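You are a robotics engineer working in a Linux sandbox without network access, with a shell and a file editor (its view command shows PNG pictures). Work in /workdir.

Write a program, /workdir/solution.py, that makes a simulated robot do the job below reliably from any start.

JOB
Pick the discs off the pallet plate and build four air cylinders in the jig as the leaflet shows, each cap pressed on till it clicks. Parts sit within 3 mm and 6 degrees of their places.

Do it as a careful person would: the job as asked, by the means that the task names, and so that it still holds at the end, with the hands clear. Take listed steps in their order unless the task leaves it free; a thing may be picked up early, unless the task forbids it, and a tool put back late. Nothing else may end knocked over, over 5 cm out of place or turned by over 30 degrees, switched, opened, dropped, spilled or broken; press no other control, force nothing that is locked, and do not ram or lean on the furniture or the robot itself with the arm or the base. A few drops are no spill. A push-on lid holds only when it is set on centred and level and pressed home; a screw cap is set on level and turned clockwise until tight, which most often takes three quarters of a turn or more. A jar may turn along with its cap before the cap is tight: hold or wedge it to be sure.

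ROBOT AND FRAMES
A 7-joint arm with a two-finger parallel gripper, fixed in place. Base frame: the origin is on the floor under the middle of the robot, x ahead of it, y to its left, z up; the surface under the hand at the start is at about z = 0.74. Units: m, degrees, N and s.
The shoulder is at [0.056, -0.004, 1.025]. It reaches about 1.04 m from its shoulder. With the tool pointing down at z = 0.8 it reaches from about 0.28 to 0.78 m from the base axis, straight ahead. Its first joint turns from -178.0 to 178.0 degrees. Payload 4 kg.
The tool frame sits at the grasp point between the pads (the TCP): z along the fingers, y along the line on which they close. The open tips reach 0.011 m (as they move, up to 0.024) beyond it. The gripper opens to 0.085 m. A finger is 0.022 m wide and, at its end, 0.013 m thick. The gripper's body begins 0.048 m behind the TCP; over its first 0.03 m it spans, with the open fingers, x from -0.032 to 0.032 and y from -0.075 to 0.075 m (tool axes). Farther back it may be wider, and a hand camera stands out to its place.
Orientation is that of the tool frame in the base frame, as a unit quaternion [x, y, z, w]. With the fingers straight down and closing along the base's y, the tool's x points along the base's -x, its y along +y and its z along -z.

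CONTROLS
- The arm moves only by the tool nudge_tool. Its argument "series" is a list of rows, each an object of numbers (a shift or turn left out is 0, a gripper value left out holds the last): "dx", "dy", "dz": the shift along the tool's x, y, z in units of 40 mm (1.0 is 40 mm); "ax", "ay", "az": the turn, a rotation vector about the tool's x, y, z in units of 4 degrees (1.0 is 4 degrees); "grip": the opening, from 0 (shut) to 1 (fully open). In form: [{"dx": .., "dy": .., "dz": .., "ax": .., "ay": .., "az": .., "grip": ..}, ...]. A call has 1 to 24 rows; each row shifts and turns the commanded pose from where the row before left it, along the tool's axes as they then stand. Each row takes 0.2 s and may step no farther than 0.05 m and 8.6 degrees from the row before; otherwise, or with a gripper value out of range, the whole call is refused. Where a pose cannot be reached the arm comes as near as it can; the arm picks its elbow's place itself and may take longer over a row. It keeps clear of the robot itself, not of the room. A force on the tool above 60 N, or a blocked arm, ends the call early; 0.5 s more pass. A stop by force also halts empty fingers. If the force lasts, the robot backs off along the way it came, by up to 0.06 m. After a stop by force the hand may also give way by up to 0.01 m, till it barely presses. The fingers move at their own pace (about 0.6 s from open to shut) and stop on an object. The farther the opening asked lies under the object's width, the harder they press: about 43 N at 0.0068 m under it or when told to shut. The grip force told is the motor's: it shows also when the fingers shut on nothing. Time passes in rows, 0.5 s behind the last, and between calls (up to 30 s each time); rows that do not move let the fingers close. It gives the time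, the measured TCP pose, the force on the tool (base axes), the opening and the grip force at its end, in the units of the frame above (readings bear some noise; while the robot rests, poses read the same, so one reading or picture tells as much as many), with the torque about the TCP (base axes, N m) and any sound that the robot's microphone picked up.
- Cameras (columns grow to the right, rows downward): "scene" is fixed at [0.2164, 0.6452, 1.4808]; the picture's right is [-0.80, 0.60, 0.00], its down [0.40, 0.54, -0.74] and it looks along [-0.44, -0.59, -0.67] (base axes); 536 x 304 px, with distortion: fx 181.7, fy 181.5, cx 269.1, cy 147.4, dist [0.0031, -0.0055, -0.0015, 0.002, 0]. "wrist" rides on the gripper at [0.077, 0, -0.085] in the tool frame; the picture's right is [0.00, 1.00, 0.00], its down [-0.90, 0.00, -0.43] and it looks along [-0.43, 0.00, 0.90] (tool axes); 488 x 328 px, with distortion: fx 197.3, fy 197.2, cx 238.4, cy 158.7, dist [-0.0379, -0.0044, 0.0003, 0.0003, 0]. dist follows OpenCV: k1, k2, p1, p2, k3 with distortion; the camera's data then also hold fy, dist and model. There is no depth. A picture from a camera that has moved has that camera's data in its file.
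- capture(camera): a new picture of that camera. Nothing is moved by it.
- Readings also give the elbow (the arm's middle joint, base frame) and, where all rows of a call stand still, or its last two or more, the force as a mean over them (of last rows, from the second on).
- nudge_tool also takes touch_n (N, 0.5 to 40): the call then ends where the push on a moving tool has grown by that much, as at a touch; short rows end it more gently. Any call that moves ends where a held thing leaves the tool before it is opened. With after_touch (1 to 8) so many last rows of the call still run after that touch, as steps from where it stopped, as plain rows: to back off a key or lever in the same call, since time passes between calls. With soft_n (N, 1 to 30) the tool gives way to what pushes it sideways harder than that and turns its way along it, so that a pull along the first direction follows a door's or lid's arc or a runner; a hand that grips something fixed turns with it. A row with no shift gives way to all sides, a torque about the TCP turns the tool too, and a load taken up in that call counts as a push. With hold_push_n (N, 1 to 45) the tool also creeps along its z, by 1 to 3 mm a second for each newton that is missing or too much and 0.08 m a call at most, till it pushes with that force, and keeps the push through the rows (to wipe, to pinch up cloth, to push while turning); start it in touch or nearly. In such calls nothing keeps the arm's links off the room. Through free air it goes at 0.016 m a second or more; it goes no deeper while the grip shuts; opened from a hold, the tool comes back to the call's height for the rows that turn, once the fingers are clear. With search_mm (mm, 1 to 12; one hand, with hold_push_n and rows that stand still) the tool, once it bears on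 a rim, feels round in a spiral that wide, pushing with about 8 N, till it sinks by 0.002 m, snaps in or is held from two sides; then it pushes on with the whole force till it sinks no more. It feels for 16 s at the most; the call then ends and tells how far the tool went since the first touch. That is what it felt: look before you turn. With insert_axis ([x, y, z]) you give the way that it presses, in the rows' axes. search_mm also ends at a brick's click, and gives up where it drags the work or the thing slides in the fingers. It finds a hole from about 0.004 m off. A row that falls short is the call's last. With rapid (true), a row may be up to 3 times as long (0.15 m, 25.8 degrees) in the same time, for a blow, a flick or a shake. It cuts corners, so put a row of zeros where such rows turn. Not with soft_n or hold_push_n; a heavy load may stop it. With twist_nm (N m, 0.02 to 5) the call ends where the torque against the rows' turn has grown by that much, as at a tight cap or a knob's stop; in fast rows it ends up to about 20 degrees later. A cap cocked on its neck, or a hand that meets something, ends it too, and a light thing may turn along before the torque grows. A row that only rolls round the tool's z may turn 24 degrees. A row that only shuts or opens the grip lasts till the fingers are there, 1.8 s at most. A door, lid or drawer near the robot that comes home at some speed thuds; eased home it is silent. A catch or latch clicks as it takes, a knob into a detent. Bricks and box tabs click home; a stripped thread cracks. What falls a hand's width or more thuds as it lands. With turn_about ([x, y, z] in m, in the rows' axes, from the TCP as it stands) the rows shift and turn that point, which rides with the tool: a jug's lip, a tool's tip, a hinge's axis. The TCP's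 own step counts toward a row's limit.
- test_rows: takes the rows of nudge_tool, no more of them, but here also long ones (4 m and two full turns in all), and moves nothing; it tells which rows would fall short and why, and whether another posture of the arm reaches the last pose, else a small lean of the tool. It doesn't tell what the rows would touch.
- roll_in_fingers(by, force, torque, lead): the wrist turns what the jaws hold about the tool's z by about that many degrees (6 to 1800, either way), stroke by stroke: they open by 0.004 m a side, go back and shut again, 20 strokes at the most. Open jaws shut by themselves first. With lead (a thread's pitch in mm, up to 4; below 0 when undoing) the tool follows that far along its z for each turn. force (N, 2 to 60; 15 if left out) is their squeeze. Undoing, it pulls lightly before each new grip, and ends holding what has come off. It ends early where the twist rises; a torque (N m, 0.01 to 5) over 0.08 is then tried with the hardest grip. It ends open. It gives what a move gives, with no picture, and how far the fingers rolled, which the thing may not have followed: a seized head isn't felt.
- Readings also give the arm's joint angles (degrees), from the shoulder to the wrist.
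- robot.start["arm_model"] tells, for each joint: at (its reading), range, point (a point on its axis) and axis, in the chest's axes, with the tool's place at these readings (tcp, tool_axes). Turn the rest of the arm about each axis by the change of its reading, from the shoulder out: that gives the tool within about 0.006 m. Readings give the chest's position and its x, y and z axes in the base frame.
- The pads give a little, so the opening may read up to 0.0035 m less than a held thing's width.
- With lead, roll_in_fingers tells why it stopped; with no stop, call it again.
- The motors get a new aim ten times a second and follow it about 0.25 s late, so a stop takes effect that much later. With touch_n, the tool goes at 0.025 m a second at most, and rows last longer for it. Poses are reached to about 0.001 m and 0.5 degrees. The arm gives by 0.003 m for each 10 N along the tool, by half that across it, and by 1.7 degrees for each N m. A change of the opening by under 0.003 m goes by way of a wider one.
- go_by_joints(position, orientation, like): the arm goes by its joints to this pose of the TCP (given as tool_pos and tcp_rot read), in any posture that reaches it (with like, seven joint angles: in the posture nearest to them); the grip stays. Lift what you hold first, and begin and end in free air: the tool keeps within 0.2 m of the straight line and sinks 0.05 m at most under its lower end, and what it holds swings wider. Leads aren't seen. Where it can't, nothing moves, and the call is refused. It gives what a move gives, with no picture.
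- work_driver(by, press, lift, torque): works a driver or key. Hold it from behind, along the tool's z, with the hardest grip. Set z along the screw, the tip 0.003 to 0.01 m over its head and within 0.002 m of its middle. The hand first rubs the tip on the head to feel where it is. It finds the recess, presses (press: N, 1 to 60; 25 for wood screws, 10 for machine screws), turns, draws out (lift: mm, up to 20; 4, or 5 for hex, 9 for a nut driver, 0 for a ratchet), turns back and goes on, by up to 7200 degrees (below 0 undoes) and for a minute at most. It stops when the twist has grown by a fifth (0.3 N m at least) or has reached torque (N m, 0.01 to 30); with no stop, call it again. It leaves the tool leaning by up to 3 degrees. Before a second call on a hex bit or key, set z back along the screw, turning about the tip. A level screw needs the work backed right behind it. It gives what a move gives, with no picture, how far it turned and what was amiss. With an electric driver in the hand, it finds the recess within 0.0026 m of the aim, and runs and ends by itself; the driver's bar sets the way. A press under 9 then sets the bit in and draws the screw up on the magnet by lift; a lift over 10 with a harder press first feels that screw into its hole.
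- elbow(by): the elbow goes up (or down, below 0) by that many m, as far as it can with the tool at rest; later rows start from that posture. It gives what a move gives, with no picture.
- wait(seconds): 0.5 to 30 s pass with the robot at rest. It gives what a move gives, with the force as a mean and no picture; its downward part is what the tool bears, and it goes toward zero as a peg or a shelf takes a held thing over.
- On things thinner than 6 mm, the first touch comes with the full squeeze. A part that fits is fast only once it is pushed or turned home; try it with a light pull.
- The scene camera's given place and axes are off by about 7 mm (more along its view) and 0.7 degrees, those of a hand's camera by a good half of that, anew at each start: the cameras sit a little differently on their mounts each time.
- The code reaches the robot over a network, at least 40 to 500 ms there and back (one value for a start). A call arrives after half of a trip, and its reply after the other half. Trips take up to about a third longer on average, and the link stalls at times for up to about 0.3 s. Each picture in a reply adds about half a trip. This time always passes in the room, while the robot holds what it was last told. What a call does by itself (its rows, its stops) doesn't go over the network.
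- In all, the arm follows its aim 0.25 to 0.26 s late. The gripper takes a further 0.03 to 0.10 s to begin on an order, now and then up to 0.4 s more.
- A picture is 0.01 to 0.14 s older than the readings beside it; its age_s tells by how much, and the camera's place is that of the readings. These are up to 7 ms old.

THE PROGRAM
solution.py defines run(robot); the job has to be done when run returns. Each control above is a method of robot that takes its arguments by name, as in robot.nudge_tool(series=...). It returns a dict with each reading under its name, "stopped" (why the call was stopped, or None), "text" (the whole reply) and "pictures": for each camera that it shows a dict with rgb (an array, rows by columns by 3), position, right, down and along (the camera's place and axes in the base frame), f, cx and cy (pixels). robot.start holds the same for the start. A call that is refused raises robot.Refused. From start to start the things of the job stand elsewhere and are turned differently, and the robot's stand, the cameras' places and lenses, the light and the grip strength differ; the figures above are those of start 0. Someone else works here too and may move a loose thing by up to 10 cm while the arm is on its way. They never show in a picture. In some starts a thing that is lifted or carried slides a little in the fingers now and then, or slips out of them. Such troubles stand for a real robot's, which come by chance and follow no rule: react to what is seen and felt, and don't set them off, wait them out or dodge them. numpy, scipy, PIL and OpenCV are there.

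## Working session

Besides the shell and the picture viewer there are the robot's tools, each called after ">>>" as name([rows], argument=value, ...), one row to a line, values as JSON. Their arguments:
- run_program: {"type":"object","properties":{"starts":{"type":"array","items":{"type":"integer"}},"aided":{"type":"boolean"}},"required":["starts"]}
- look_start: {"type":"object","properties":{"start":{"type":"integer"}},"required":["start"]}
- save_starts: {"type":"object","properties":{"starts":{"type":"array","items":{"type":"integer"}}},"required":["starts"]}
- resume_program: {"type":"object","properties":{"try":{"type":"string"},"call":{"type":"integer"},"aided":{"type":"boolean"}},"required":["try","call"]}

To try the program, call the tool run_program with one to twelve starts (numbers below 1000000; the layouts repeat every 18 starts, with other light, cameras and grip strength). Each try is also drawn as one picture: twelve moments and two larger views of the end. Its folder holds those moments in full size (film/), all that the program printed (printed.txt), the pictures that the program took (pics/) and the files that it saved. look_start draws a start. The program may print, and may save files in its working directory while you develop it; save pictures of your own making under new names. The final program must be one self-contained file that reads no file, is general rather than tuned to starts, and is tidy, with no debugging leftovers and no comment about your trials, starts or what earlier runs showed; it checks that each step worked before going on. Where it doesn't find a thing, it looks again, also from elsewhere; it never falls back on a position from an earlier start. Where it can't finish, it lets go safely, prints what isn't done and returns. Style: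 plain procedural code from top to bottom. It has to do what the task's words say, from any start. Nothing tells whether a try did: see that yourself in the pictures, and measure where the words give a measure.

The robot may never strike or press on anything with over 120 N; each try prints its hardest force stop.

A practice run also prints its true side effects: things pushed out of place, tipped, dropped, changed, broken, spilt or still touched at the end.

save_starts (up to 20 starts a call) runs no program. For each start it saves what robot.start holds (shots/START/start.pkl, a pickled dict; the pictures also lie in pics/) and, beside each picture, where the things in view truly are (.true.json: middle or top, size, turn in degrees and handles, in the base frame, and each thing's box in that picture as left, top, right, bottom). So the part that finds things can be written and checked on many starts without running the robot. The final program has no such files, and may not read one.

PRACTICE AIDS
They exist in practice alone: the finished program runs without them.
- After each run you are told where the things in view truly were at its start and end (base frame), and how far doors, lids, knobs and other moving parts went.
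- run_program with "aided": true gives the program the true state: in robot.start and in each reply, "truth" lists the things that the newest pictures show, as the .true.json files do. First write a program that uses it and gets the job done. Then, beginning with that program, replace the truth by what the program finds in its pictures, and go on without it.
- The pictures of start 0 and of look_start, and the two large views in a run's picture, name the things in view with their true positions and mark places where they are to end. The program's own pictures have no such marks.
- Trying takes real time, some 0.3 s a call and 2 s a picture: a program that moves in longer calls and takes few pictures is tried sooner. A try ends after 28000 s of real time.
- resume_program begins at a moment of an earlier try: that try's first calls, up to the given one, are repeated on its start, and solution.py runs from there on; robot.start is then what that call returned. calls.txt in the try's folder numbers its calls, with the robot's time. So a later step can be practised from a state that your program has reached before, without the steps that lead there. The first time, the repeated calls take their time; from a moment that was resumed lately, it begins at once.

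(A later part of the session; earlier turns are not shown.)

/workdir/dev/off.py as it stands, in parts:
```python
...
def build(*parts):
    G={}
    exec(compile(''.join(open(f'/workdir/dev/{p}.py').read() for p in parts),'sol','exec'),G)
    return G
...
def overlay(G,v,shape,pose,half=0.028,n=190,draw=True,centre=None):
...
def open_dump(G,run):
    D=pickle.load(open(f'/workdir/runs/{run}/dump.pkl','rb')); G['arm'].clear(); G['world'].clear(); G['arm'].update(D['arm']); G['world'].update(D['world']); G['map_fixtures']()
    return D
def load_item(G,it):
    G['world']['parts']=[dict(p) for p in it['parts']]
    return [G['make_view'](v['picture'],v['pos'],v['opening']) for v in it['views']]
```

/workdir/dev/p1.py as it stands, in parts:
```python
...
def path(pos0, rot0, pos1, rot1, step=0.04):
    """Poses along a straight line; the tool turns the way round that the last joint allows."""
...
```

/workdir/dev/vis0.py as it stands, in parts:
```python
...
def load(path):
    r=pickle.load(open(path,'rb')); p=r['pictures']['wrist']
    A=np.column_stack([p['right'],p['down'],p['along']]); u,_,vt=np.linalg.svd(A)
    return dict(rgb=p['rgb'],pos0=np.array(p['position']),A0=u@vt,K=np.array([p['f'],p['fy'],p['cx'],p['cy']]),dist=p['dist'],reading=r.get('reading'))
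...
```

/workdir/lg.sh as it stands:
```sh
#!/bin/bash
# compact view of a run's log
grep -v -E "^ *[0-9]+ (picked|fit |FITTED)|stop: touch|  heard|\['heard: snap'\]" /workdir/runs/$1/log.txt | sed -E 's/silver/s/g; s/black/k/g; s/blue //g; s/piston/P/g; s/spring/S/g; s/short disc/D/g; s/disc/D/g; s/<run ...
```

```bash
cd /workdir && cat dev/p7.py dev/dbg.py dev/off.py
```

```text
# ---------------------------------------------------------------- building

# The leaflet's cylinders 1 to 4, each from the bottom up.
CYLINDERS = [[(disc, disc_colour), ('piston', piston_colour), ('spring', 'silver'), ('cap', 'blue')]
             for disc, disc_colour, piston_colour in (('disc', 'red', 'black'), ('short disc', 'black', 'silver'),
                                                      ('disc', 'silver', 'silver'), ('disc', 'red', 'black'))]
POCKET_FLOOR, BORE_FLOOR, ROD_TOP = 0.756, 0.761, 0.792


def level_turn(pos, opening, stack):
    """An easy turn of the upright tool at a place, with room for the fingers beside the stack."""
    rot = tool_rotation(np.arange(-180, 180, 15))
    spots = np.tile(pos, (len(rot), 1))
    others = [surface(part) for part in world['parts'] if part is not arm['load'] and not any(part is own for own in stack)]
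    heights = painted(world['ground'], np.vstack(others)) if others else world['ground']
    cost = (3 * strain(spots, rot) + angle_between(rot[..., 0], arm['aim_rot'][:, 0]) / 180
            + sum(3 * (clearance(heights, [opening], spots, rot, margin) < 0.001) for margin in (0.002, 0.006)))
    return rot[cost.argmin()]


def middle_of(number):
    stack = world['stacks'][number]
    return stack[0]['pose'][:2] if stack else placed(POCKETS, world['jig'])[number, :2]


def rim_of(number):
    return POCKET_FLOOR + height(CYLINDERS[number][0][0])


def seat_of(number, step):
    """The height at which the foot of a cylinder's part rests."""
    return (POCKET_FLOOR, BORE_FLOOR, BORE_FLOOR + 0.006, rim_of(number) - 0.004)[step]


def build_in(part, number):
    stack = world['stacks'][number]
    part['pose'][2:] = np.r_[seat_of(number, len(stack)) + height(part['shape']) / 2, UP]
    part['built'] = number
    stack.append(part)


def fit(robot, part, number):
    """Lower the held part into or onto a cylinder until it is seated or threaded, and let go."""
    shape, step, rim = part['shape'], STEPS[part['shape']], rim_of(number)
    held, width = part['in_hand'], 2 * HANDLES[shape][0]
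    foot = held[:3] - held[3:] * height(shape) / 2
    entry = (JIG_TOP, rim, ROD_TOP, ROD_TOP)[step]
    end = max(seat_of(number, step), rim + tip_depth(width) - foot[2]) if step else POCKET_FLOOR
    rot = level_turn(np.r_[middle_of(number), end + foot[2]], width + 0.012, world['stacks'][number])
    origin = np.r_[middle_of(number), 0] - rot @ foot
    travel(robot, origin + (entry + 0.016) * UP, rot, part)
    for shift in np.vstack([np.zeros(3), 0.002 * RING[::4]]):
        if shift.any():
            move(robot, origin + shift + (entry + 0.005) * UP, rot)
        touched = move(robot, origin + shift + (end - 0.004) * UP, rot, 0.002, touch=3)
        if step == 0 or arm['pos'][2] - origin[2] < entry - 0.004:
            break
    else:
        raise Trouble(f'the {shape} did not go in')
    if not touched or not holds(part):
        raise Trouble(f'the {shape} did not meet its seat')
    let_go(robot, part)
    if step == 0 and part['pose'][2] > end + height(shape) / 2 + 0.003:
        check_jig(robot)
    else:
        build_in(part, number)


def press_cap(robot, number):
    """Press a cylinder's cap with the fingertips on both sides of the rod until it clicks."""
    stack, opening = world['stacks'][number], 0.017
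    top = surface(stack[3])[:, 2].max() + tip_depth(opening)
    rot = level_turn(np.r_[stack[1]['pose'][:2], top], opening, stack)
    grip(robot, opening)
    above = np.r_[stack[1]['pose'][:2], ROD_TOP + tip_depth(opening) + 0.005]
    travel(robot, above + 0.012 * UP, rot)
    move(robot, above, rot)
    move(robot, np.r_[above[:2], top - 0.003], rot, 0.002, touch=3)
    contact = arm['aim']
    for depth in (0.003, 0.006, 0.01):
        move(robot, contact - depth * UP, rot, 0.001, touch=30)
        if any('snap' in sound for sound in arm['heard']):
            break
    regain(robot)
    return any('snap' in sound for sound in arm['heard'])


def map_stacks():
    """Enter the discs and pistons in the jig into the map of floors."""
    map_fixtures()
    for stack in world['stacks']:
        if stack:
            points = surface(stack[0])
            points[np.linalg.norm((points - stack[0]['pose'][:3])[:, :2], axis=1) < 0.015, 2] = BORE_FLOOR + 0.006 * (len(stack) > 1)
            world['floor'] = painted(world['floor'], points)


def check_jig(robot):
    """Compare the jig with how it looked before this step: find what is fitted and what lies loose on it."""
    grip(robot, FULL_OPENING)
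    views, step = [], world['step']
    for earlier in world['before']:
        travel(robot, *earlier['stand'])
        view = capture(robot)
        views.append({**view, 'changed': changes(view, earlier), 'stand': earlier['stand']})
    for number, stack in enumerate(world['stacks']):
        shape, colour = CYLINDERS[number][step]
        if len(stack) == step:
            pose, value = fit_place(shape, 'changed', views, middle_of(number), seat_of(number, step), 0.002)
            world['dbg'].append((number, shape, value, tint(shape, pose, views)))
            if value > 0.3 and (step > 1 or tint(shape, pose, views) == colour):
                part = {'shape': shape, 'colour': colour, 'pose': pose, 'likeness': value}
                world['parts'] = [other for other in world['parts'] if not overlap(part, other)] + [part]
                build_in(part, number)
        if 0 < len(stack) < 4:
            disc = stack[0]
            disc['pose'], disc['likeness'] = fit_place(disc['shape'], CUES[disc['colour']], views, disc['pose'], POCKET_FLOOR, 0.003)
            for part in stack[1:]:
                part['pose'][:2] = disc['pose'][:2]
    map_stacks()
    done = [np.vstack([surface(part)[::7] for part in stack]) for stack in world['stacks'] if len(stack) > step]
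    for view in views:
        view['odd'] = np.where(covered(view, world['pieces']['jig'] + [surface(part)[::7] for part in world['parts'] if 'built' in part]),
                               view['changed'] * (1 - cv2.dilate(covered(view, done), np.ones((5, 5)))), view['odd'])
    if len(done) < 4:
        find_parts(views, (world['jig'][:2] - 0.095, world['jig'][:2] + 0.095), on_jig=True)
    return views


def add_part(robot, number):
    """Put this step's part on a cylinder; tells whether that worked."""
    stack, step = world['stacks'][number], world['step']
    shape, colour = CYLINDERS[number][step]
    failures = world['searches'] = 0
    for _ in range(16):
        try:
            in_the_way = [part for part in loose_parts() if np.linalg.norm(part['pose'][:2] - middle_of(number)) < 0.041]
            if len(stack) > step:
                return shape != 'cap' or press_cap(robot, number)
            elif world['searches'] > 3:
                break
            elif in_the_way and (in_the_way[0]['shape'], in_the_way[0]['colour']) != (shape, colour):
                set_aside(robot, in_the_way[0], failures)
            elif part := take(robot, shape, colour, failures, in_the_way):
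                arm['heard'] = []
                fit(robot, part, number)
        except Trouble as trouble:
            print(f'cylinder {number + 1}, {shape}: {trouble}')
            failures += 1
            with suppress(Trouble):
                recover(robot)
    return False


def run(robot):
    arm.update(heard=[], load=None)
    world.update(parts=[], stacks=[[] for _ in CYLINDERS], tried=[], disc_lost=False, dbg=[])
    note(robot.start)
    set_up_camera(robot.start)
    go_home(robot)
    survey(robot)
    for step in range(4):
        world['step'] = step
        for number in range(4):
            if len(world['stacks'][number]) >= step and not add_part(robot, number):
                print(f'not done: cylinder {number + 1}, {CYLINDERS[number][step][0]}')
        world['before'] = check_jig(robot)
    regain(robot)


# ======== development logging (not part of the final program)
import pickle, time, traceback
LOG = open('log.txt', 'w'); CAP = 800; WALL = {}; T0 = time.time(); CALLS = []; DUMP = []; TRUTH = []
def log(*a):
    print('%4d' % len(CALLS), *a, file=LOG, flush=True)
def mm(v):
    return (np.array(v) * 1000).round(1).tolist()
NM = {'cylinder disc': 'disc', 'rod piston': 'piston', 'cylinder cap': 'cap', 'return spring': 'spring'}
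def true_of(part, centre=None):
    centre = part['pose'][:3] if centre is None else centre
    C = [t for t in TRUTH if t['name'] in NM and NM[t['name']] in part['shape']]
    if not C: return ''
    t = min(C, key=lambda t: np.linalg.norm(t['centre'] - centre))
    return ' err%s T%d' % (mm(centre - t['centre']), t['tilt'])
def desc(p):
    return '%s %s %s T%d L%.2f%s' % (p['colour'], p['shape'], np.rint((p['pose'][:3] - [*world['jig'][:2], TABLE]) * 1000).astype(int).tolist(), angle_between(p['pose'][3:], UP), p['likeness'], '/%.2f' % p['share'] if 'share' in p else '')
class Proxy:
    def __init__(s, r): s.r = r; s.start = r.start; s.Refused = r.Refused
    def __getattr__(s, name):
        def call(**k):
            if len(CALLS) > CAP: raise RuntimeError('call cap')
            t0 = time.time(); reply = getattr(s.r, name)(**k); WALL[name] = WALL.get(name, 0) + time.time() - t0
            if name == 'elbow': log('    elbow', np.round(CALLS[-1][2]['joint angles'] or 0).tolist(), '->', np.round(reply['joint angles']).tolist())
            if name == 'capture' and 'truth' in reply:
                T = reply['truth']; TRUTH[:] = T['things'] if isinstance(T, dict) else T
            CALLS.append((name, k, {key: reply.get(key) for key in ('tool_pos', 'tcp_rot', 'ft_force', 'grip_width', 'stopped', 'joint angles', 'time_s')}))
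            H = [l for l in reply['text'].split('\n') if l.startswith('heard')]
            if H: log('   ', H)
            if reply.get('stopped'): log('    stop:', 'touch' if 'as much as was asked' in reply['stopped'] else reply['stopped'][:200], mm(reply['tool_pos']), reply['ft_force'], mm(reply['grip_width']))
            if 'search_mm' in k: log('    search:', reply['text'][:600].replace('\n', ' | '))
            return reply
        return call
def wrap_fn(name, before=None, after=None):
    fn = globals()[name]
    def w(*a, **k):
        if before: before(*a, **k)
        t = time.process_time(); r = fn(*a, **k)
        if after: after(r, time.process_time() - t, *a, **k)
        return r
    globals()[name] = w
def raw(views): return [dict(zip(('picture', 'pos', 'opening'), v['source'])) for v in views]
def after_find(r, t, views, region, on_jig=False):
    low, high = region
    log('find %dviews %.0fs:' % (len(views), t), ' | '.join(desc(p) for p in loose_parts() if (p['pose'][:2] > low).all() and (p['pose'][:2] < high).all()))
def before_find(views, region, on_jig=False):
    if on_jig: return
    DUMP.append(dict(kind='find', call=len(CALLS), views=raw(views), region=region, parts=[dict(p) for p in world['parts']], truth=list(TRUTH)))
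wrap_fn('find_parts', before_find, after_find)
wrap_fn('calibrate', None, lambda r, t, v: log('calibrate', r, mm(arm['mount_error']), mm(world['jig'][:2]), round(world['jig'][2], 2), np.round(arm.get('dbg', [0, 0])[1:], 2)))
wrap_fn('plan_grasp', None, lambda g, t, p, d: log('grasp', desc(p) + true_of(p), '->', g and 'cost %.1f direct %d bite %.1f open %.0f yaw %d lean %d roll %d (%.1fs)' % (g['cost'], g['direct'], g['bite'] * 1e3, g['opening'] * 1e3, np.degrees(np.arctan2(g['rot'][1, 0], g['rot'][0, 0])), np.degrees(np.arcsin(g['rot'][2, 0])), np.degrees(np.arcsin(g['rot'][2, 1])), t)))
wrap_fn('pick', None, lambda r, t, robot, p, g: log('picked width', mm(arm['opening']), 'in hand', mm(p['in_hand'][:3]), 'joints', arm['joints'].round().tolist()))
wrap_fn('set_down', None, lambda r, t, robot, p: log('set down', desc(p)))
wrap_fn('fit', lambda robot, p, n: log('fit', p['shape'], n + 1), lambda r, t, robot, p, n: log('FITTED', desc(p)))
wrap_fn('press_cap', None, lambda r, t, robot, n: log('PRESSED', r))
wrap_fn('recover', lambda robot: log('TROUBLE', traceback.format_exc().strip().split('\n')[-1], mm(arm['pos']), mm(arm['opening']), arm['joints'].round().tolist()))
wrap_fn('search_bench', lambda robot: log('SEARCH BENCH'))
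def after_check(views, t, robot):
    log('   tests', [(n + 1, s, round(float(v), 2), c) for n, s, v, c in world['dbg']]); world['dbg'].clear()
    DUMP.append(dict(kind='check', step=world['step'], before=raw(world['before']), call=len(CALLS), views=raw(views), parts=[dict(p) for p in world['parts']], truth=list(TRUTH)))
    log('check', ' | '.join('L%.2f' % s[0]['likeness'] + true_of(s[0]) for s in world['stacks'] if s))
wrap_fn('check_jig', None, after_check)
_move = move
def move(robot, pos, rot=None, step=0.04, touch=None):
    p = arm.get('load')
    if HOVER and p and touch and TRUTH:
        v = capture(robot); c = arm['pos'] + arm['rot'] @ p['in_hand'][:3]
        C = [t for t in TRUTH if t['name'] in NM and NM[t['name']] in p['shape']]
        t = min(C, key=lambda t: np.linalg.norm(t['centre'] - c)) if C else None
        if t: log('    hover: held true-believed (tool)', mm((t['centre'] - c) @ arm['rot']), 'T', t['tilt'], 'arm err', mm((arm['pos'] - pos)[:2]), 'true-target', mm((t['centre'] - (pos + arm['rot'] @ p['in_hand'][:3]))[:2]))
        DUMP.append(dict(kind='hover', call=len(CALLS), views=raw([v]), part=dict(p), truth=list(TRUTH), rot=arm['rot'], parts=[dict(p) for p in world['parts']]))
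    return _move(robot, pos, rot, step, touch)
HOVER = False
_run = run
def run(robot):
    try:
        _run(Proxy(robot))
    except Exception:
        log(traceback.format_exc()); print('CRASH', traceback.format_exc()[-300:])
    log('END cpu %.0f' % time.process_time(), 'time', CALLS[-1][2]['time_s'], 'wall', round(time.time() - T0), {k: (round(v), sum(c[0] == k for c in CALLS)) for k, v in WALL.items()})
    pickle.dump(dict(calls=CALLS, dump=DUMP, world={k: world.get(k) for k in ('jig', 'tray', 'pallet', 'leaflet')},
                     arm={k: arm.get(k) for k in ('mount_pos', 'mount_rot', 'mount_error', 'cast')}), open('dump.pkl', 'wb'))
# offline harness
import sys,pickle,time,json,glob,os
import numpy as np
np.set_printoptions(suppress=True,linewidth=170,precision=4)
def build(*parts):
    G={}
    exec(compile(''.join(open(f'/workdir/dev/{p}.py').read() for p in parts),'sol','exec'),G)
    return G
def open_data(G,path):
    d=pickle.load(open(path,'rb')); G['arm'].clear(); G['world'].clear(); G['arm']['heard']=[]
    G['note'](d['start']); G['set_up_camera'](d['start'])
    def mk(v):
        if isinstance(v,list): return [mk(x) for x in v]
        if isinstance(v,dict) and 'picture' in v: return G['make_view'](v['picture'],v['pos'],v['opening'])
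        if isinstance(v,dict): return {k:mk(x) for k,x in v.items()}
        return v
    return {k:(mk(v) if k!='start' else v) for k,v in d.items()}
def mosaic(G,views,centre,half,cell,key='rgb'):
    P=G['level_grid'](np.array(centre),half,cell); S=[];
    for v in views:
        uv=G['project'](v,P); f=G['sample'](v['free'],uv)>0.99
        im=G['sample'](v[key],uv).astype(np.float32); im[~f]=np.nan; S.append(im)
    import warnings; warnings.simplefilter('ignore')
    return np.nan_to_num(np.nanmedian(S,0))
TJ={0:None}
def truth_jig(d):
    D=np.array([t['centre'] for t in d['truth'] if t['name']=='cylinder disc']); return np.r_[D[:,:2].min(0)-[0.009,0.187],0]
def overlay(G,v,shape,pose,half=0.028,n=190,draw=True,centre=None):
    import cv2
    P=pose[:3] if centre is None else centre; uv=G['project'](v,P); o=G['eye'](v)[0]; s=half/np.linalg.norm(P-o)*197*2/n
    M=np.array([[s,0,uv[0]-s*n/2],[0,s,uv[1]-s*n/2]])
    im=cv2.warpAffine(v['rgb'],M,(n,n),flags=cv2.WARP_INVERSE_MAP|cv2.INTER_CUBIC)
    if draw:
        pts,nr,L,outer=G['contour'](shape,pose[None],o,0.0)
        for q,l,ou in zip((G['project'](v,pts[0])-M[:,2])/s,L[0],outer[0]):
            if l>0: cv2.circle(im,(int(q[0]*16),int(q[1]*16)),16,(255,0,255) if ou else (255,255,0),-1,cv2.LINE_AA,4)
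    return im
def kind_of(G,c,J):
    T=c['truth']; P=np.array(T['centre']); V=c['views']
    shape={'cylinder disc':'disc','rod piston':'piston','cylinder cap':'cap','return spring':'spring'}[T['name']]
    if T['size'][2]==0.022: shape='short disc'
    if shape=='disc': col='red' if P[0]-J[0]<0.04 else 'grey'
    elif shape=='piston': col='black' if np.mean([G['sample'](v['black'],G['project'](v,P[None,None])) for v in V])>0.4 else 'grey'
    else: col={'short disc':'black','cap':'blue','spring':'grey'}[shape]
    floor=0.786 if 'disc' in shape else (0.748 if T['foot_top_z'][0]>0.745 else 0.74)
    return shape,col,floor,P,V
def open_dump(G,run):
    D=pickle.load(open(f'/workdir/runs/{run}/dump.pkl','rb')); G['arm'].clear(); G['world'].clear(); G['arm'].update(D['arm']); G['world'].update(D['world']); G['map_fixtures']()
    return D
def load_item(G,it):
    G['world']['parts']=[dict(p) for p in it['parts']]
    return [G['make_view'](v['picture'],v['pos'],v['opening']) for v in it['views']]
```

```bash
cd /workdir; ls runs | tail -20; ls runs/017_start48 runs/017_start48/film | head -50
```

```text
009_start2
010_start2
011_start2
012_start12
012_start8
013_start30
013_start31
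014_start32
014_start35
014_start38
014_start40
014_start42
014_start43
014_start44
014_start47
015_start32
016_start18
016_start19
017_start22
017_start48
runs/017_start48:
calls.txt
dump.pkl
film
film.png
log.txt
pics
printed.txt
solution.py

runs/017_start48/film:
00_0s.png
01_44s.png
02_95s.png
03_160s.png
04_223s.png
05_310s.png
06_487s.png
07_684s.png
08_890s.png
09_1040s.png
10_1220s.png
11_1413s.png
```

```bash
cd /workdir && ./lg.sh 017_start48 220 | grep -v -E "find [23]views|elbow|tests|check"; cat dev/lay.py
```

```text
  25 calibrate True [-0.6,1.7,0.7,-0.5,-0.6,-4.5] [599.2,19.4] -0.08 [32.    0.08]
  62 find 17views 26s: red D [10,187,59] L0.65 | red D [10,314,59] L0.61 | k D [72,187,57] L0.61 | s D [72,314,59] L0.35 | cap [167,-78,4] L0.51 | cap [-79,-271,4] L0.50 | cap [184,-396,4] L0.49 | cap [-60,-192,4] L0.48 
  70 grasp red D [10,188,59] L0.52 err[0.1,0.2,0.5] -> cost 0.0 d1 bite 11.0 open 54 yaw 135 lean 0
  89 grasp k D [71,188,57] L0.46 err[-0.6,0.3,0.0] -> cost 0.3 d1 bite 11.0 open 54 yaw 29 lean 0
 107 grasp s D [72,313,59] L0.27 err[0.3,-0.4,0.5] -> cost 2.3 d1 bite 7.0 open 54 yaw 14 lean 0
 125 grasp red D [10,313,59] L0.52 err[0.2,-0.8,0.5] -> cost 0.3 d1 bite 11.0 open 54 yaw -82 lean 0
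 161 grasp k P [299,-280,16] L0.42/0.77 err[0.3,0.5,0.5] -> cost 5.6 d0 bite 6.2 open 24 yaw 14 lean 50
 176 set down k P [-60,-440,15] L0.42/0.77
 187 grasp k P [-61,-440,16] L0.35/0.68 err[-0.3,0.2,0.5] -> cost 0.1 d1 bite 8.0 open 24 yaw -150 lean 0
 209 grasp s P [14,-244,24] L0.37/0.60 err[0.2,0.2,0.5] -> cost 0.0 d1 bite 8.0 open 24 yaw 90 lean 0
 222 SEARCH BENCH
 270 find 15views 16s: cap [-80,-271,4] L0.50 | cap [-59,-192,6] T8 L0.50 | cap [185,-396,4] L0.48 | cap [166,-77,4] L0.48 | s S [140,80,6] L0.47/0.88 | s S [71,-185,14] L0.44/0.81 | k P [-5,-131,16] L0.42/0.80 | s S [11
 291 grasp s P [-54,-342,21] T29 L0.22/0.58 err[0.4,-0.0,0.6] T33 -> cost 4.3 d0 bite 10.9 open 24 yaw 0 lean 9
 303 set down s P [-120,-359,15] L0.22/0.58
 335 grasp s P [-120,-358,16] L0.37/0.56 err[-0.7,-0.0,0.5] -> cost 0.1 d1 bite 8.0 open 24 yaw -150 lean 0
 358 grasp k P [-5,-130,16] L0.35/0.76 err[-0.2,0.1,0.5] -> cost 0.0 d1 bite 8.0 open 24 yaw 97 lean 0
 393 grasp s S [141,79,6] L0.40/0.81 err[-0.3,-0.5,0.5] -> cost 1.3 d1 bite 7.5 open 29 yaw -119 lean 0
 415 grasp s S [71,-185,14] L0.39/0.82 err[0.0,0.4,0.5] -> cost 1.5 d1 bite 7.0 open 29 yaw -7 lean 0
 439 grasp s S [111,-58,6] L0.40/0.86 err[0.7,-0.9,0.5] -> cost 0.6 d1 bite 7.5 open 29 yaw -29 lean 0
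 463 grasp s S [128,-140,8] T90 L0.28/0.84 err[-0.7,-0.5,0.5] T90 -> cost 7.7 d0 bite 4.6 open 29 yaw 87 lean -29
 476 set down s S [-122,-358,5] L0.28/0.84
 488 grasp s S [-122,-358,6] L0.37/0.81 err[0.1,0.1,0.5] -> cost 0.0 d1 bite 7.5 open 29 yaw -45 lean 0
 497     stop: stopped in row 3: the held thing left the tool; the commanded pose is now the measured one [572.2,-144.5,834.3] [0.5,2.0,-0.2] 7.6
 497 TROUBLE stopped in row 3: the held thing left the tool; the commanded pose is now the measured one [572.2,-144.5,834.3] 7.6 [-15.0,42.0,1.0,85.0,-2.0,52.0,-28.0]
 520 grasp s S [-38,-193,16] T29 L0.35/0.80 err[0.0,-0.1,-0.5] T32 -> cost 4.6 d0 bite 8.3 open 29 yaw -3 lean -9
 533 set down s S [-120,-359,5] L0.35/0.80
 543 grasp s S [-121,-360,6] L0.38/0.79 err[-0.8,-0.7,0.5] -> cost 0.2 d1 bite 7.5 open 29 yaw -7 lean 0
 575 grasp cap [-79,-271,4] L0.44 err[0.1,-0.3,0.0] -> cost 0.0 d1 bite 6.5 open 54 yaw -14 lean 0
 593 PRESSED True
 603 grasp cap [185,-396,4] L0.43 err[-0.2,-0.6,0.0] -> cost 7.0 d0 bite 4.5 open 54 yaw -29 lean 29
 612     stop: stopped in row 4: the held thing left the tool; the commanded pose is now the measured one [657.0,-398.9,785.4] [-1.0,-0.5,-0.1] 32.3
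 612 TROUBLE stopped in row 4: the held thing left the tool; the commanded pose is now the measured one [657.0,-398.9,785.4] 32.3 [-24.0,55.0,20.0,81.0,-50.0,22.0,44.0]
 613     stop: stopped in row 1: the held thing left the tool; the commanded pose is now the measured one [657.0,-398.5,785.2] [0.1,0.4,1.0] 32.3
 637 grasp cap [167,-78,4] L0.41 err[-0.3,-0.5,0.0] -> cost 4.3 d1 bite 6.5 open 54 yaw -150 lean 0
 658 PRESSED True
 668 grasp cap [-60,-194,6] T6 L0.47 err[-0.3,-0.3,-0.3] T8 -> cost 1.7 d1 bite 6.0 open 54 yaw -4 lean 6 roll 1
 686 PRESSED True
 697 grasp cap [83,-417,4] L0.44 err[0.5,0.8,0.0] -> cost 6.1 d0 bite 5.0 open 54 yaw -22 lean 20
 708 set down cap [-59,-439,4] L0.44
 720 grasp cap [-59,-438,4] L0.45 err[0.1,-0.3,0.0] -> cost 0.0 d1 bite 6.5 open 54 yaw 67 lean 0
 738 PRESSED True
import re,ast
L=open('v/log.txt').read().split('--- ')[1:]
LAY={}
for blk in L:
    lines=blk.strip().split('\n'); n=lines[0]; D=[]; o=[]
    for l in lines[1:]:
        m=re.match(r"\s*\('([a-z ]+)', \(([^)]*)\)\) \[([^\]]*)\] (\S+) (\S+) \[([^\]]*)\]",l)
        if not m: continue
        nm=m.group(1); p=[float(x) for x in m.group(2).split(',')]
        if 'disc' in nm: D.append(p)
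        elif len(nm.split())>1 and nm.split()[1] in('cap','piston','spring'): o.append((nm.split()[1][0],p,m.group(5)))
    if not D: print(n,'no discs'); continue
    J=(min(d[0] for d in D)-0.009,min(d[1] for d in D)-0.187)
    LAY[n]=J,o
    if __name__=='__main__': print(n,'J(%.2f,%.2f)'%J,' '.join('%s(%d,%d,%d%s)'%(k,(p[0]-J[0])*1e3,(p[1]-J[1])*1e3,(p[2]-.74)*1e3,'' if t=='0' else ',T'+t) for k,p,t in o))
```

```bash
cd /workdir && python3 dev/lay.py; grep END runs/017_*/log.txt; nproc; ps aux --sort=-%cpu | head -5 | cut -c1-200
```

```text
0 J(0.50,-0.03) c(-95,-200,4) c(82,-275,12) c(151,-417,4) c(161,-184,10,T27) s(41,-407,5) s(102,-120,5) p(-120,-347,15) p(-34,-250,23) p(10,-335,23) p(27,-271,23)
1 J(0.60,0.02) c(-80,-350,4) c(87,-157,12) c(165,-312,9,T20) c(173,-60,4) s(-146,-40,5) s(-20,-239,13) s(87,-258,13) p(-131,-95,15) p(-102,-230,15) p(11,-339,23) p(41,-219,23)
2 J(0.50,0.07) c(-80,-315,4) c(68,-126,4) c(118,-51,4) c(127,-428,4) s(-43,-251,13) s(63,-379,7,T90) s(66,-198,13) s(94,35,5) p(8,-399,15) p(45,-254,23) p(148,-135,15) p(221,-320,15)
3 J(0.55,-0.03) c(-122,-122,4) c(-66,-379,4) c(133,-20,4) c(142,103,4) s(-142,-103,5) s(33,-197,13) s(56,-248,13) s(170,-117,5) p(-17,-307,23) p(37,-319,23) p(88,-106,15) p(197,-395,15)
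4 J(0.50,0.02) c(-97,2,15,T50) c(75,-256,12) c(153,-89,4) c(206,-285,4) s(-40,-277,13) s(10,-173,13) s(84,-111,5) p(-161,-163,15) p(-17,-382,20,T26) p(146,-283,23) p(159,-22,15)
5 J(0.50,0.02) c(-65,-137,4) c(40,-275,13,T6) c(61,-194,16,T17) c(193,-284,4) s(-121,-301,5) s(-13,-281,13) s(133,-218,13) p(72,-420,15) p(129,-435,15) p(140,87,15) p(147,-104,15)
6 J(0.55,0.02) c(-95,-227,4) c(-15,96,14,T46) c(94,-35,9,T24) c(121,-404,4) s(-99,-376,5) s(-4,-309,13) s(33,-403,5) p(-93,-435,15) p(-39,-162,23) p(80,-273,23) p(152,-94,15)
7 J(0.45,-0.08) c(-99,18,14,T49) c(-53,-288,9,T22) c(212,-303,4) s(48,-306,13) s(93,-25,5) s(181,-396,5) p(-138,-284,15) p(70,-210,23) p(134,-50,15) p(136,-111,15)
8 J(0.65,-0.03) c(-38,-284,12) c(78,-190,12) c(122,-5,4) c(137,62,7,T14) s(-81,-162,5) s(114,69,5) s(214,-225,5) p(-156,-9,15) p(-21,-123,15) p(83,-112,15) p(277,-345,15)
9 J(0.45,0.07) c(-101,-208,4) c(-87,-383,4) c(0,-435,4) c(175,-347,4) s(-73,120,5) s(30,-291,13) s(53,-414,5) p(-135,-122,15) p(14,-244,23) p(91,-227,23) p(177,-170,15)
10 J(0.45,0.02) c(-60,-193,6,T8) c(73,-238,13,T6) c(89,-387,6,T7) c(92,-319,12) s(-163,-112,5) s(-113,-127,5) s(-82,-368,5) s(152,-159,13) p(-148,-306,15) p(120,40,15) p(135,-86,15) p(260,-241,15)
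11 J(0.55,0.07) c(-26,-98,13,T42) c(46,-420,4) c(144,47,4) c(200,-259,4) s(-161,-201,5) s(-142,0,5) s(-3,-214,13) s(157,-126,5) p(-144,-106,15) p(28,-303,23) p(68,-207,23) p(155,-55,15)
12 J(0.60,0.02) c(-79,-271,4) c(-59,-192,6,T8) c(166,-77,4) c(184,-396,4) s(140,79,5) p(-54,-343,20,T33) p(-6,-131,15) p(13,-245,23) p(298,-281,15)
13 J(0.60,0.07) c(-87,-91,14,T46) c(36,-291,13,T6) c(164,89,4) c(200,-327,4) s(107,-431,5) s(141,28,5) s(254,-273,5) p(-139,-334,15) p(41,-210,23) p(100,-123,15) p(133,-12,15)
14 J(0.60,0.02) c(-25,-121,4) c(40,-34,21,T4) c(58,-260,12) c(150,-382,8,T19) s(36,-203,13) s(109,38,5) s(157,36,5) p(49,-407,15) p(147,-100,15) p(200,-195,15) p(264,-218,15)
15 J(0.55,0.12) c(52,-364,12) c(104,-112,4) c(115,7,4) c(151,-399,4) s(-78,-106,5) s(11,-154,13) s(229,-256,5) s(267,-311,5) p(-125,-360,15) p(-91,-278,15) p(-39,-243,23) p(-15,-364,23)
16 J(0.50,0.07) c(-30,-203,12) c(19,-289,12) c(82,-385,6,T8) c(129,-79,4) s(-119,-78,5) s(-17,-120,5) s(-14,-350,13) s(217,-341,5) p(-153,45,15) p(89,-219,23) p(112,-159,23) p(175,-250,15)
17 J(0.60,-0.08) c(-59,-333,6,T8) c(4,-197,12) c(30,-270,12) c(148,82,4) s(-51,-391,5) s(62,-192,13) s(169,-350,7,T90) p(-137,-212,15) p(-132,-62,15) p(30,-385,15) p(108,-136,15)
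runs/017_start22/log.txt: 552 END cpu 121 time 930.1 wall 1058 {'go_by_joints': (9, 1), 'nudge_tool': (727, 366), 'wait': (86, 87), 'capture': (99, 87), 'elbow': (17, 11)}
runs/017_start48/log.txt: 751 END cpu 175 time 1412.8 wall 1480 {'go_by_joints': (8, 1), 'nudge_tool': (983, 475), 'wait': (122, 126), 'capture': (153, 126), 'elbow': (41, 23)}
2
USER       PID %CPU %MEM    VSZ   RSS TTY      STAT START   TIME COMMAND
root      3076  0.4  0.0      0     0 ?        I    09:00   0:25 [kdamond.0]
root         1  0.3  0.3  67520 13260 ?        S<Ll 07:00   0:49 /process_api --firecracker-init --addr 0.0.0.0:2024 --max-ws-buffer-size 32768 --block-local-connections --log-vsock-port 5002 --contro
root       445  0.0  0.0   5544  1052 ?        Sl   07:01   0:04 line_io_tools/binary_backend --uid 1000 --gid 1000 --startup-timeout 60 --env {"AWS_CA_BUNDLE": "/etc/ssl/certs/ca-certificates.crt", "
```

View /workdir/runs/017_start22/film.png

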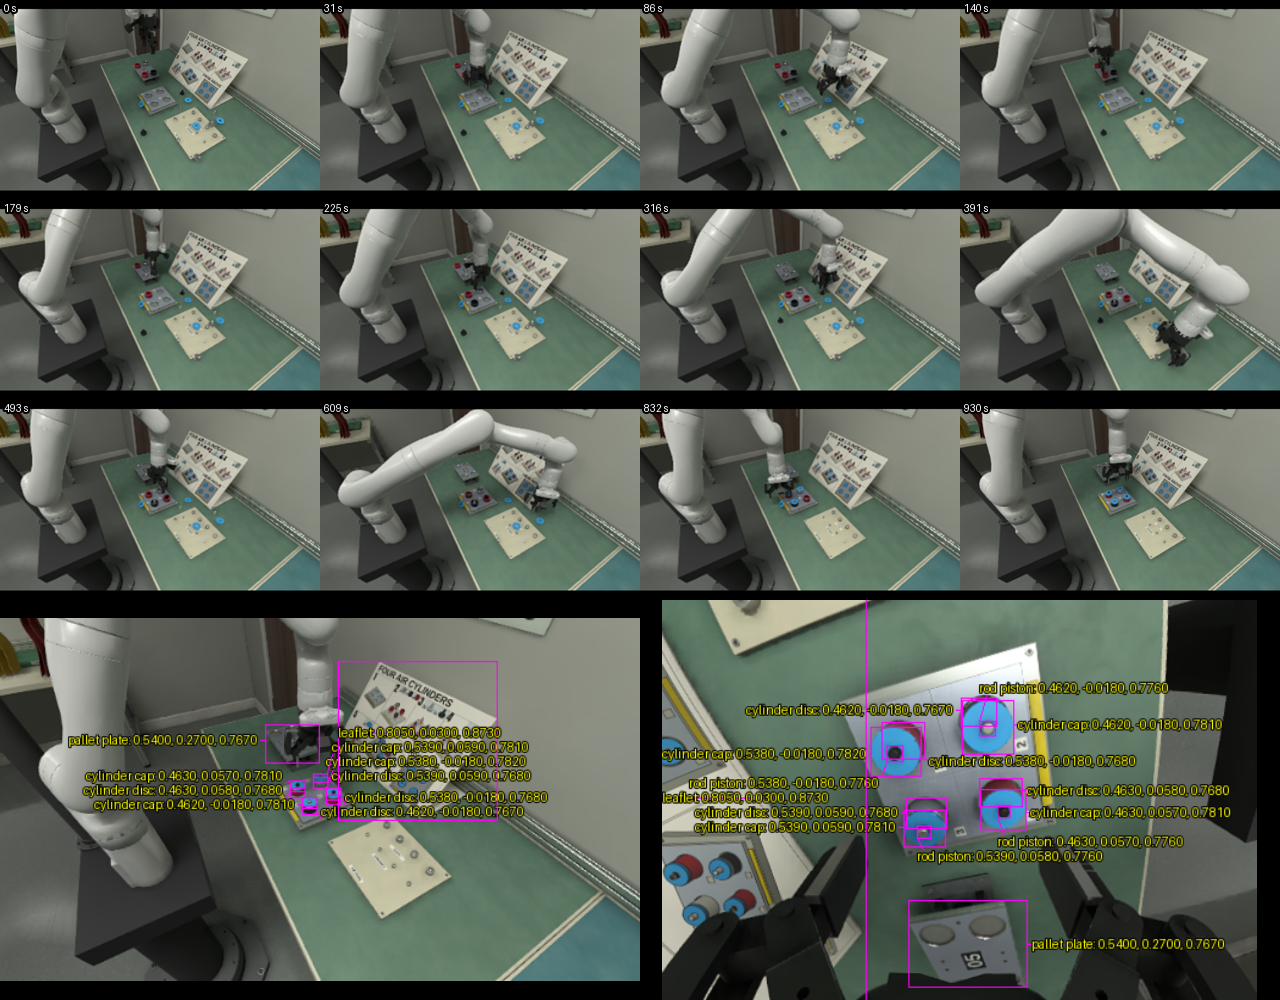

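```bash
cd /workdir && cat > dev/t24.py <<'E'
import sys,pickle,numpy as np
np.set_printoptions(suppress=True,linewidth=170,precision=4)
for run in sys.argv[1:]:
    D=pickle.load(open(f'runs/{run}/dump.pkl','rb'))
    ch=[d for d in D['dump'] if d['kind']=='check']
    print(run)
    for t in ch[-1]['truth']:
        if t['name'].split()[-1] in('disc','cap','piston','spring'): print('  ',t['name'],t['centre'],t['size'],t.get('tilt'),t.get('foot_top_z'))
E
python3 dev/t24.py 017_start22 017_start48; grep -n -A12 -E "fit cap" runs/017_start22/log.txt | cut -c1-170 | grep -E "fit cap|stop|heard|PRESSED"
```

```text
017_start22
   cylinder disc [0.538, -0.018, 0.768] [0.04, 0.04, 0.025] 0 [0.756, 0.781]
   rod piston [0.463, 0.057, 0.776] [0.029, 0.029, 0.031] 0 [0.761, 0.792]
   return spring [0.538, -0.018, 0.772] [0.015, 0.015, 0.011] 0 [0.767, 0.778]
   cylinder disc [0.462, -0.018, 0.767] [0.04, 0.04, 0.022] 0 [0.756, 0.778]
   rod piston [0.462, -0.018, 0.776] [0.029, 0.029, 0.031] 0 [0.761, 0.792]
   return spring [0.539, 0.058, 0.772] [0.015, 0.015, 0.011] 0 [0.767, 0.778]
   cylinder disc [0.539, 0.059, 0.768] [0.04, 0.04, 0.025] 0 [0.756, 0.781]
   rod piston [0.539, 0.058, 0.776] [0.029, 0.029, 0.031] 0 [0.761, 0.792]
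   cylinder disc [0.463, 0.058, 0.768] [0.04, 0.04, 0.025] 0 [0.756, 0.781]
   rod piston [0.538, -0.018, 0.776] [0.029, 0.029, 0.031] 0 [0.761, 0.792]
   return spring [0.464, 0.058, 0.772] [0.015, 0.015, 0.011] 0 [0.767, 0.778]
   cylinder cap [0.538, -0.018, 0.782] [0.04, 0.04, 0.008] 0 [0.778, 0.786]
   cylinder cap [0.463, 0.057, 0.781] [0.04, 0.04, 0.008] 0 [0.777, 0.785]
   cylinder cap [0.539, 0.059, 0.781] [0.04, 0.04, 0.008] 0 [0.777, 0.785]
   cylinder cap [0.462, -0.018, 0.781] [0.04, 0.04, 0.008] 0 [0.777, 0.785]
017_start48
   cylinder disc [0.639, -0.019, 0.768] [0.04, 0.04, 0.025] 0 [0.756, 0.781]
   rod piston [0.563, 0.057, 0.776] [0.029, 0.029, 0.031] 0 [0.761, 0.792]
   cylinder disc [0.563, -0.018, 0.767] [0.04, 0.04, 0.022] 0 [0.756, 0.778]
   rod piston [0.638, 0.056, 0.776] [0.029, 0.029, 0.031] 0 [0.761, 0.792]
   cylinder disc [0.638, 0.057, 0.768] [0.04, 0.04, 0.025] 0 [0.756, 0.781]
   rod piston [0.563, -0.018, 0.776] [0.029, 0.029, 0.031] 0 [0.761, 0.792]
   cylinder disc [0.563, 0.057, 0.768] [0.04, 0.04, 0.025] 0 [0.756, 0.781]
   rod piston [0.638, -0.019, 0.776] [0.029, 0.029, 0.031] 0 [0.761, 0.792]
   cylinder cap [0.563, -0.018, 0.78] [0.04, 0.04, 0.008] 0 [0.776, 0.784]
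   cylinder cap [0.638, 0.057, 0.781] [0.04, 0.04, 0.008] 0 [0.777, 0.785]
   cylinder cap [0.639, -0.019, 0.781] [0.04, 0.04, 0.008] 0 [0.777, 0.785]
   cylinder cap [0.563, 0.057, 0.781] [0.04, 0.04, 0.008] 0 [0.777, 0.785]
98: 412 fit cap 1
99- 416     stop: touch [463.9, 57.6, 808.7] [0.0, 0.1, 0.6] 39.6
102- 423     stop: touch [463.6, 58.2, 810.4] [-0.2, -0.3, 1.1] 16.8
103- 424     ['heard: snap']
104- 426 PRESSED True
108: 441 fit cap 2
109- 445     stop: touch [461.5, -17.8, 800.3] [0.1, 0.4, 0.5] 40.1
111- 451     ['heard: snap']
112- 451     stop: touch [461.6, -18.0, 809.3] [-1.9, -0.4, 3.6] 16.9
113- 454 PRESSED True
117: 472 fit cap 3
118- 476     stop: touch [543.5, 58.3, 808.5] [-0.5, 0.2, 0.3] 39.8
120- 482     stop: touch [539.5, 58.3, 810.5] [0.1, 0.0, 1.8] 16.7
121- 483     ['heard: snap']
122- 485 PRESSED True
126- 509     stop: touch [384.9, -278.1, 766.6] [-0.1, 0.3, 0.3] 39.9
132: 527 fit cap 4
133- 531     stop: touch [537.5, -18.6, 802.4] [-0.5, 0.2, 0.0] 39.9
135- 537     ['heard: snap']
136- 537     stop: touch [537.8, -18.6, 810.7] [-0.6, 0.5, 1.0] 16.6
137- 540 PRESSED True
```

```bash
cd /workdir && cat > dev/t25.py <<'E'
import sys; sys.path.insert(0,'dev')
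from off import *
import cv2
rows=[]
for run in sys.argv[1:]:
    G=build('p1','p2','p3','p4','p5','p6','p7')
    D=open_dump(G,run)
    it=[d for d in D['dump'] if d['kind']=='check'][-1]
    V=load_item(G,it)
    for v in V:
        rows.append(np.hstack([overlay(G,v,'cap',np.r_[p[:2],0.776,0,0,1],0.03,240,False) for p in G['placed'](G['POCKETS'],G['world']['jig'])]))
n=len(rows)//2
cv2.imwrite('v/a.png',np.hstack([np.vstack(rows[:n]),np.vstack(rows[n:])])[...,::-1] if len(sys.argv)>2 else np.vstack(rows)[...,::-1])
E
python3 dev/t25.py 017_start22 017_start48
```

```text
(no output)
```

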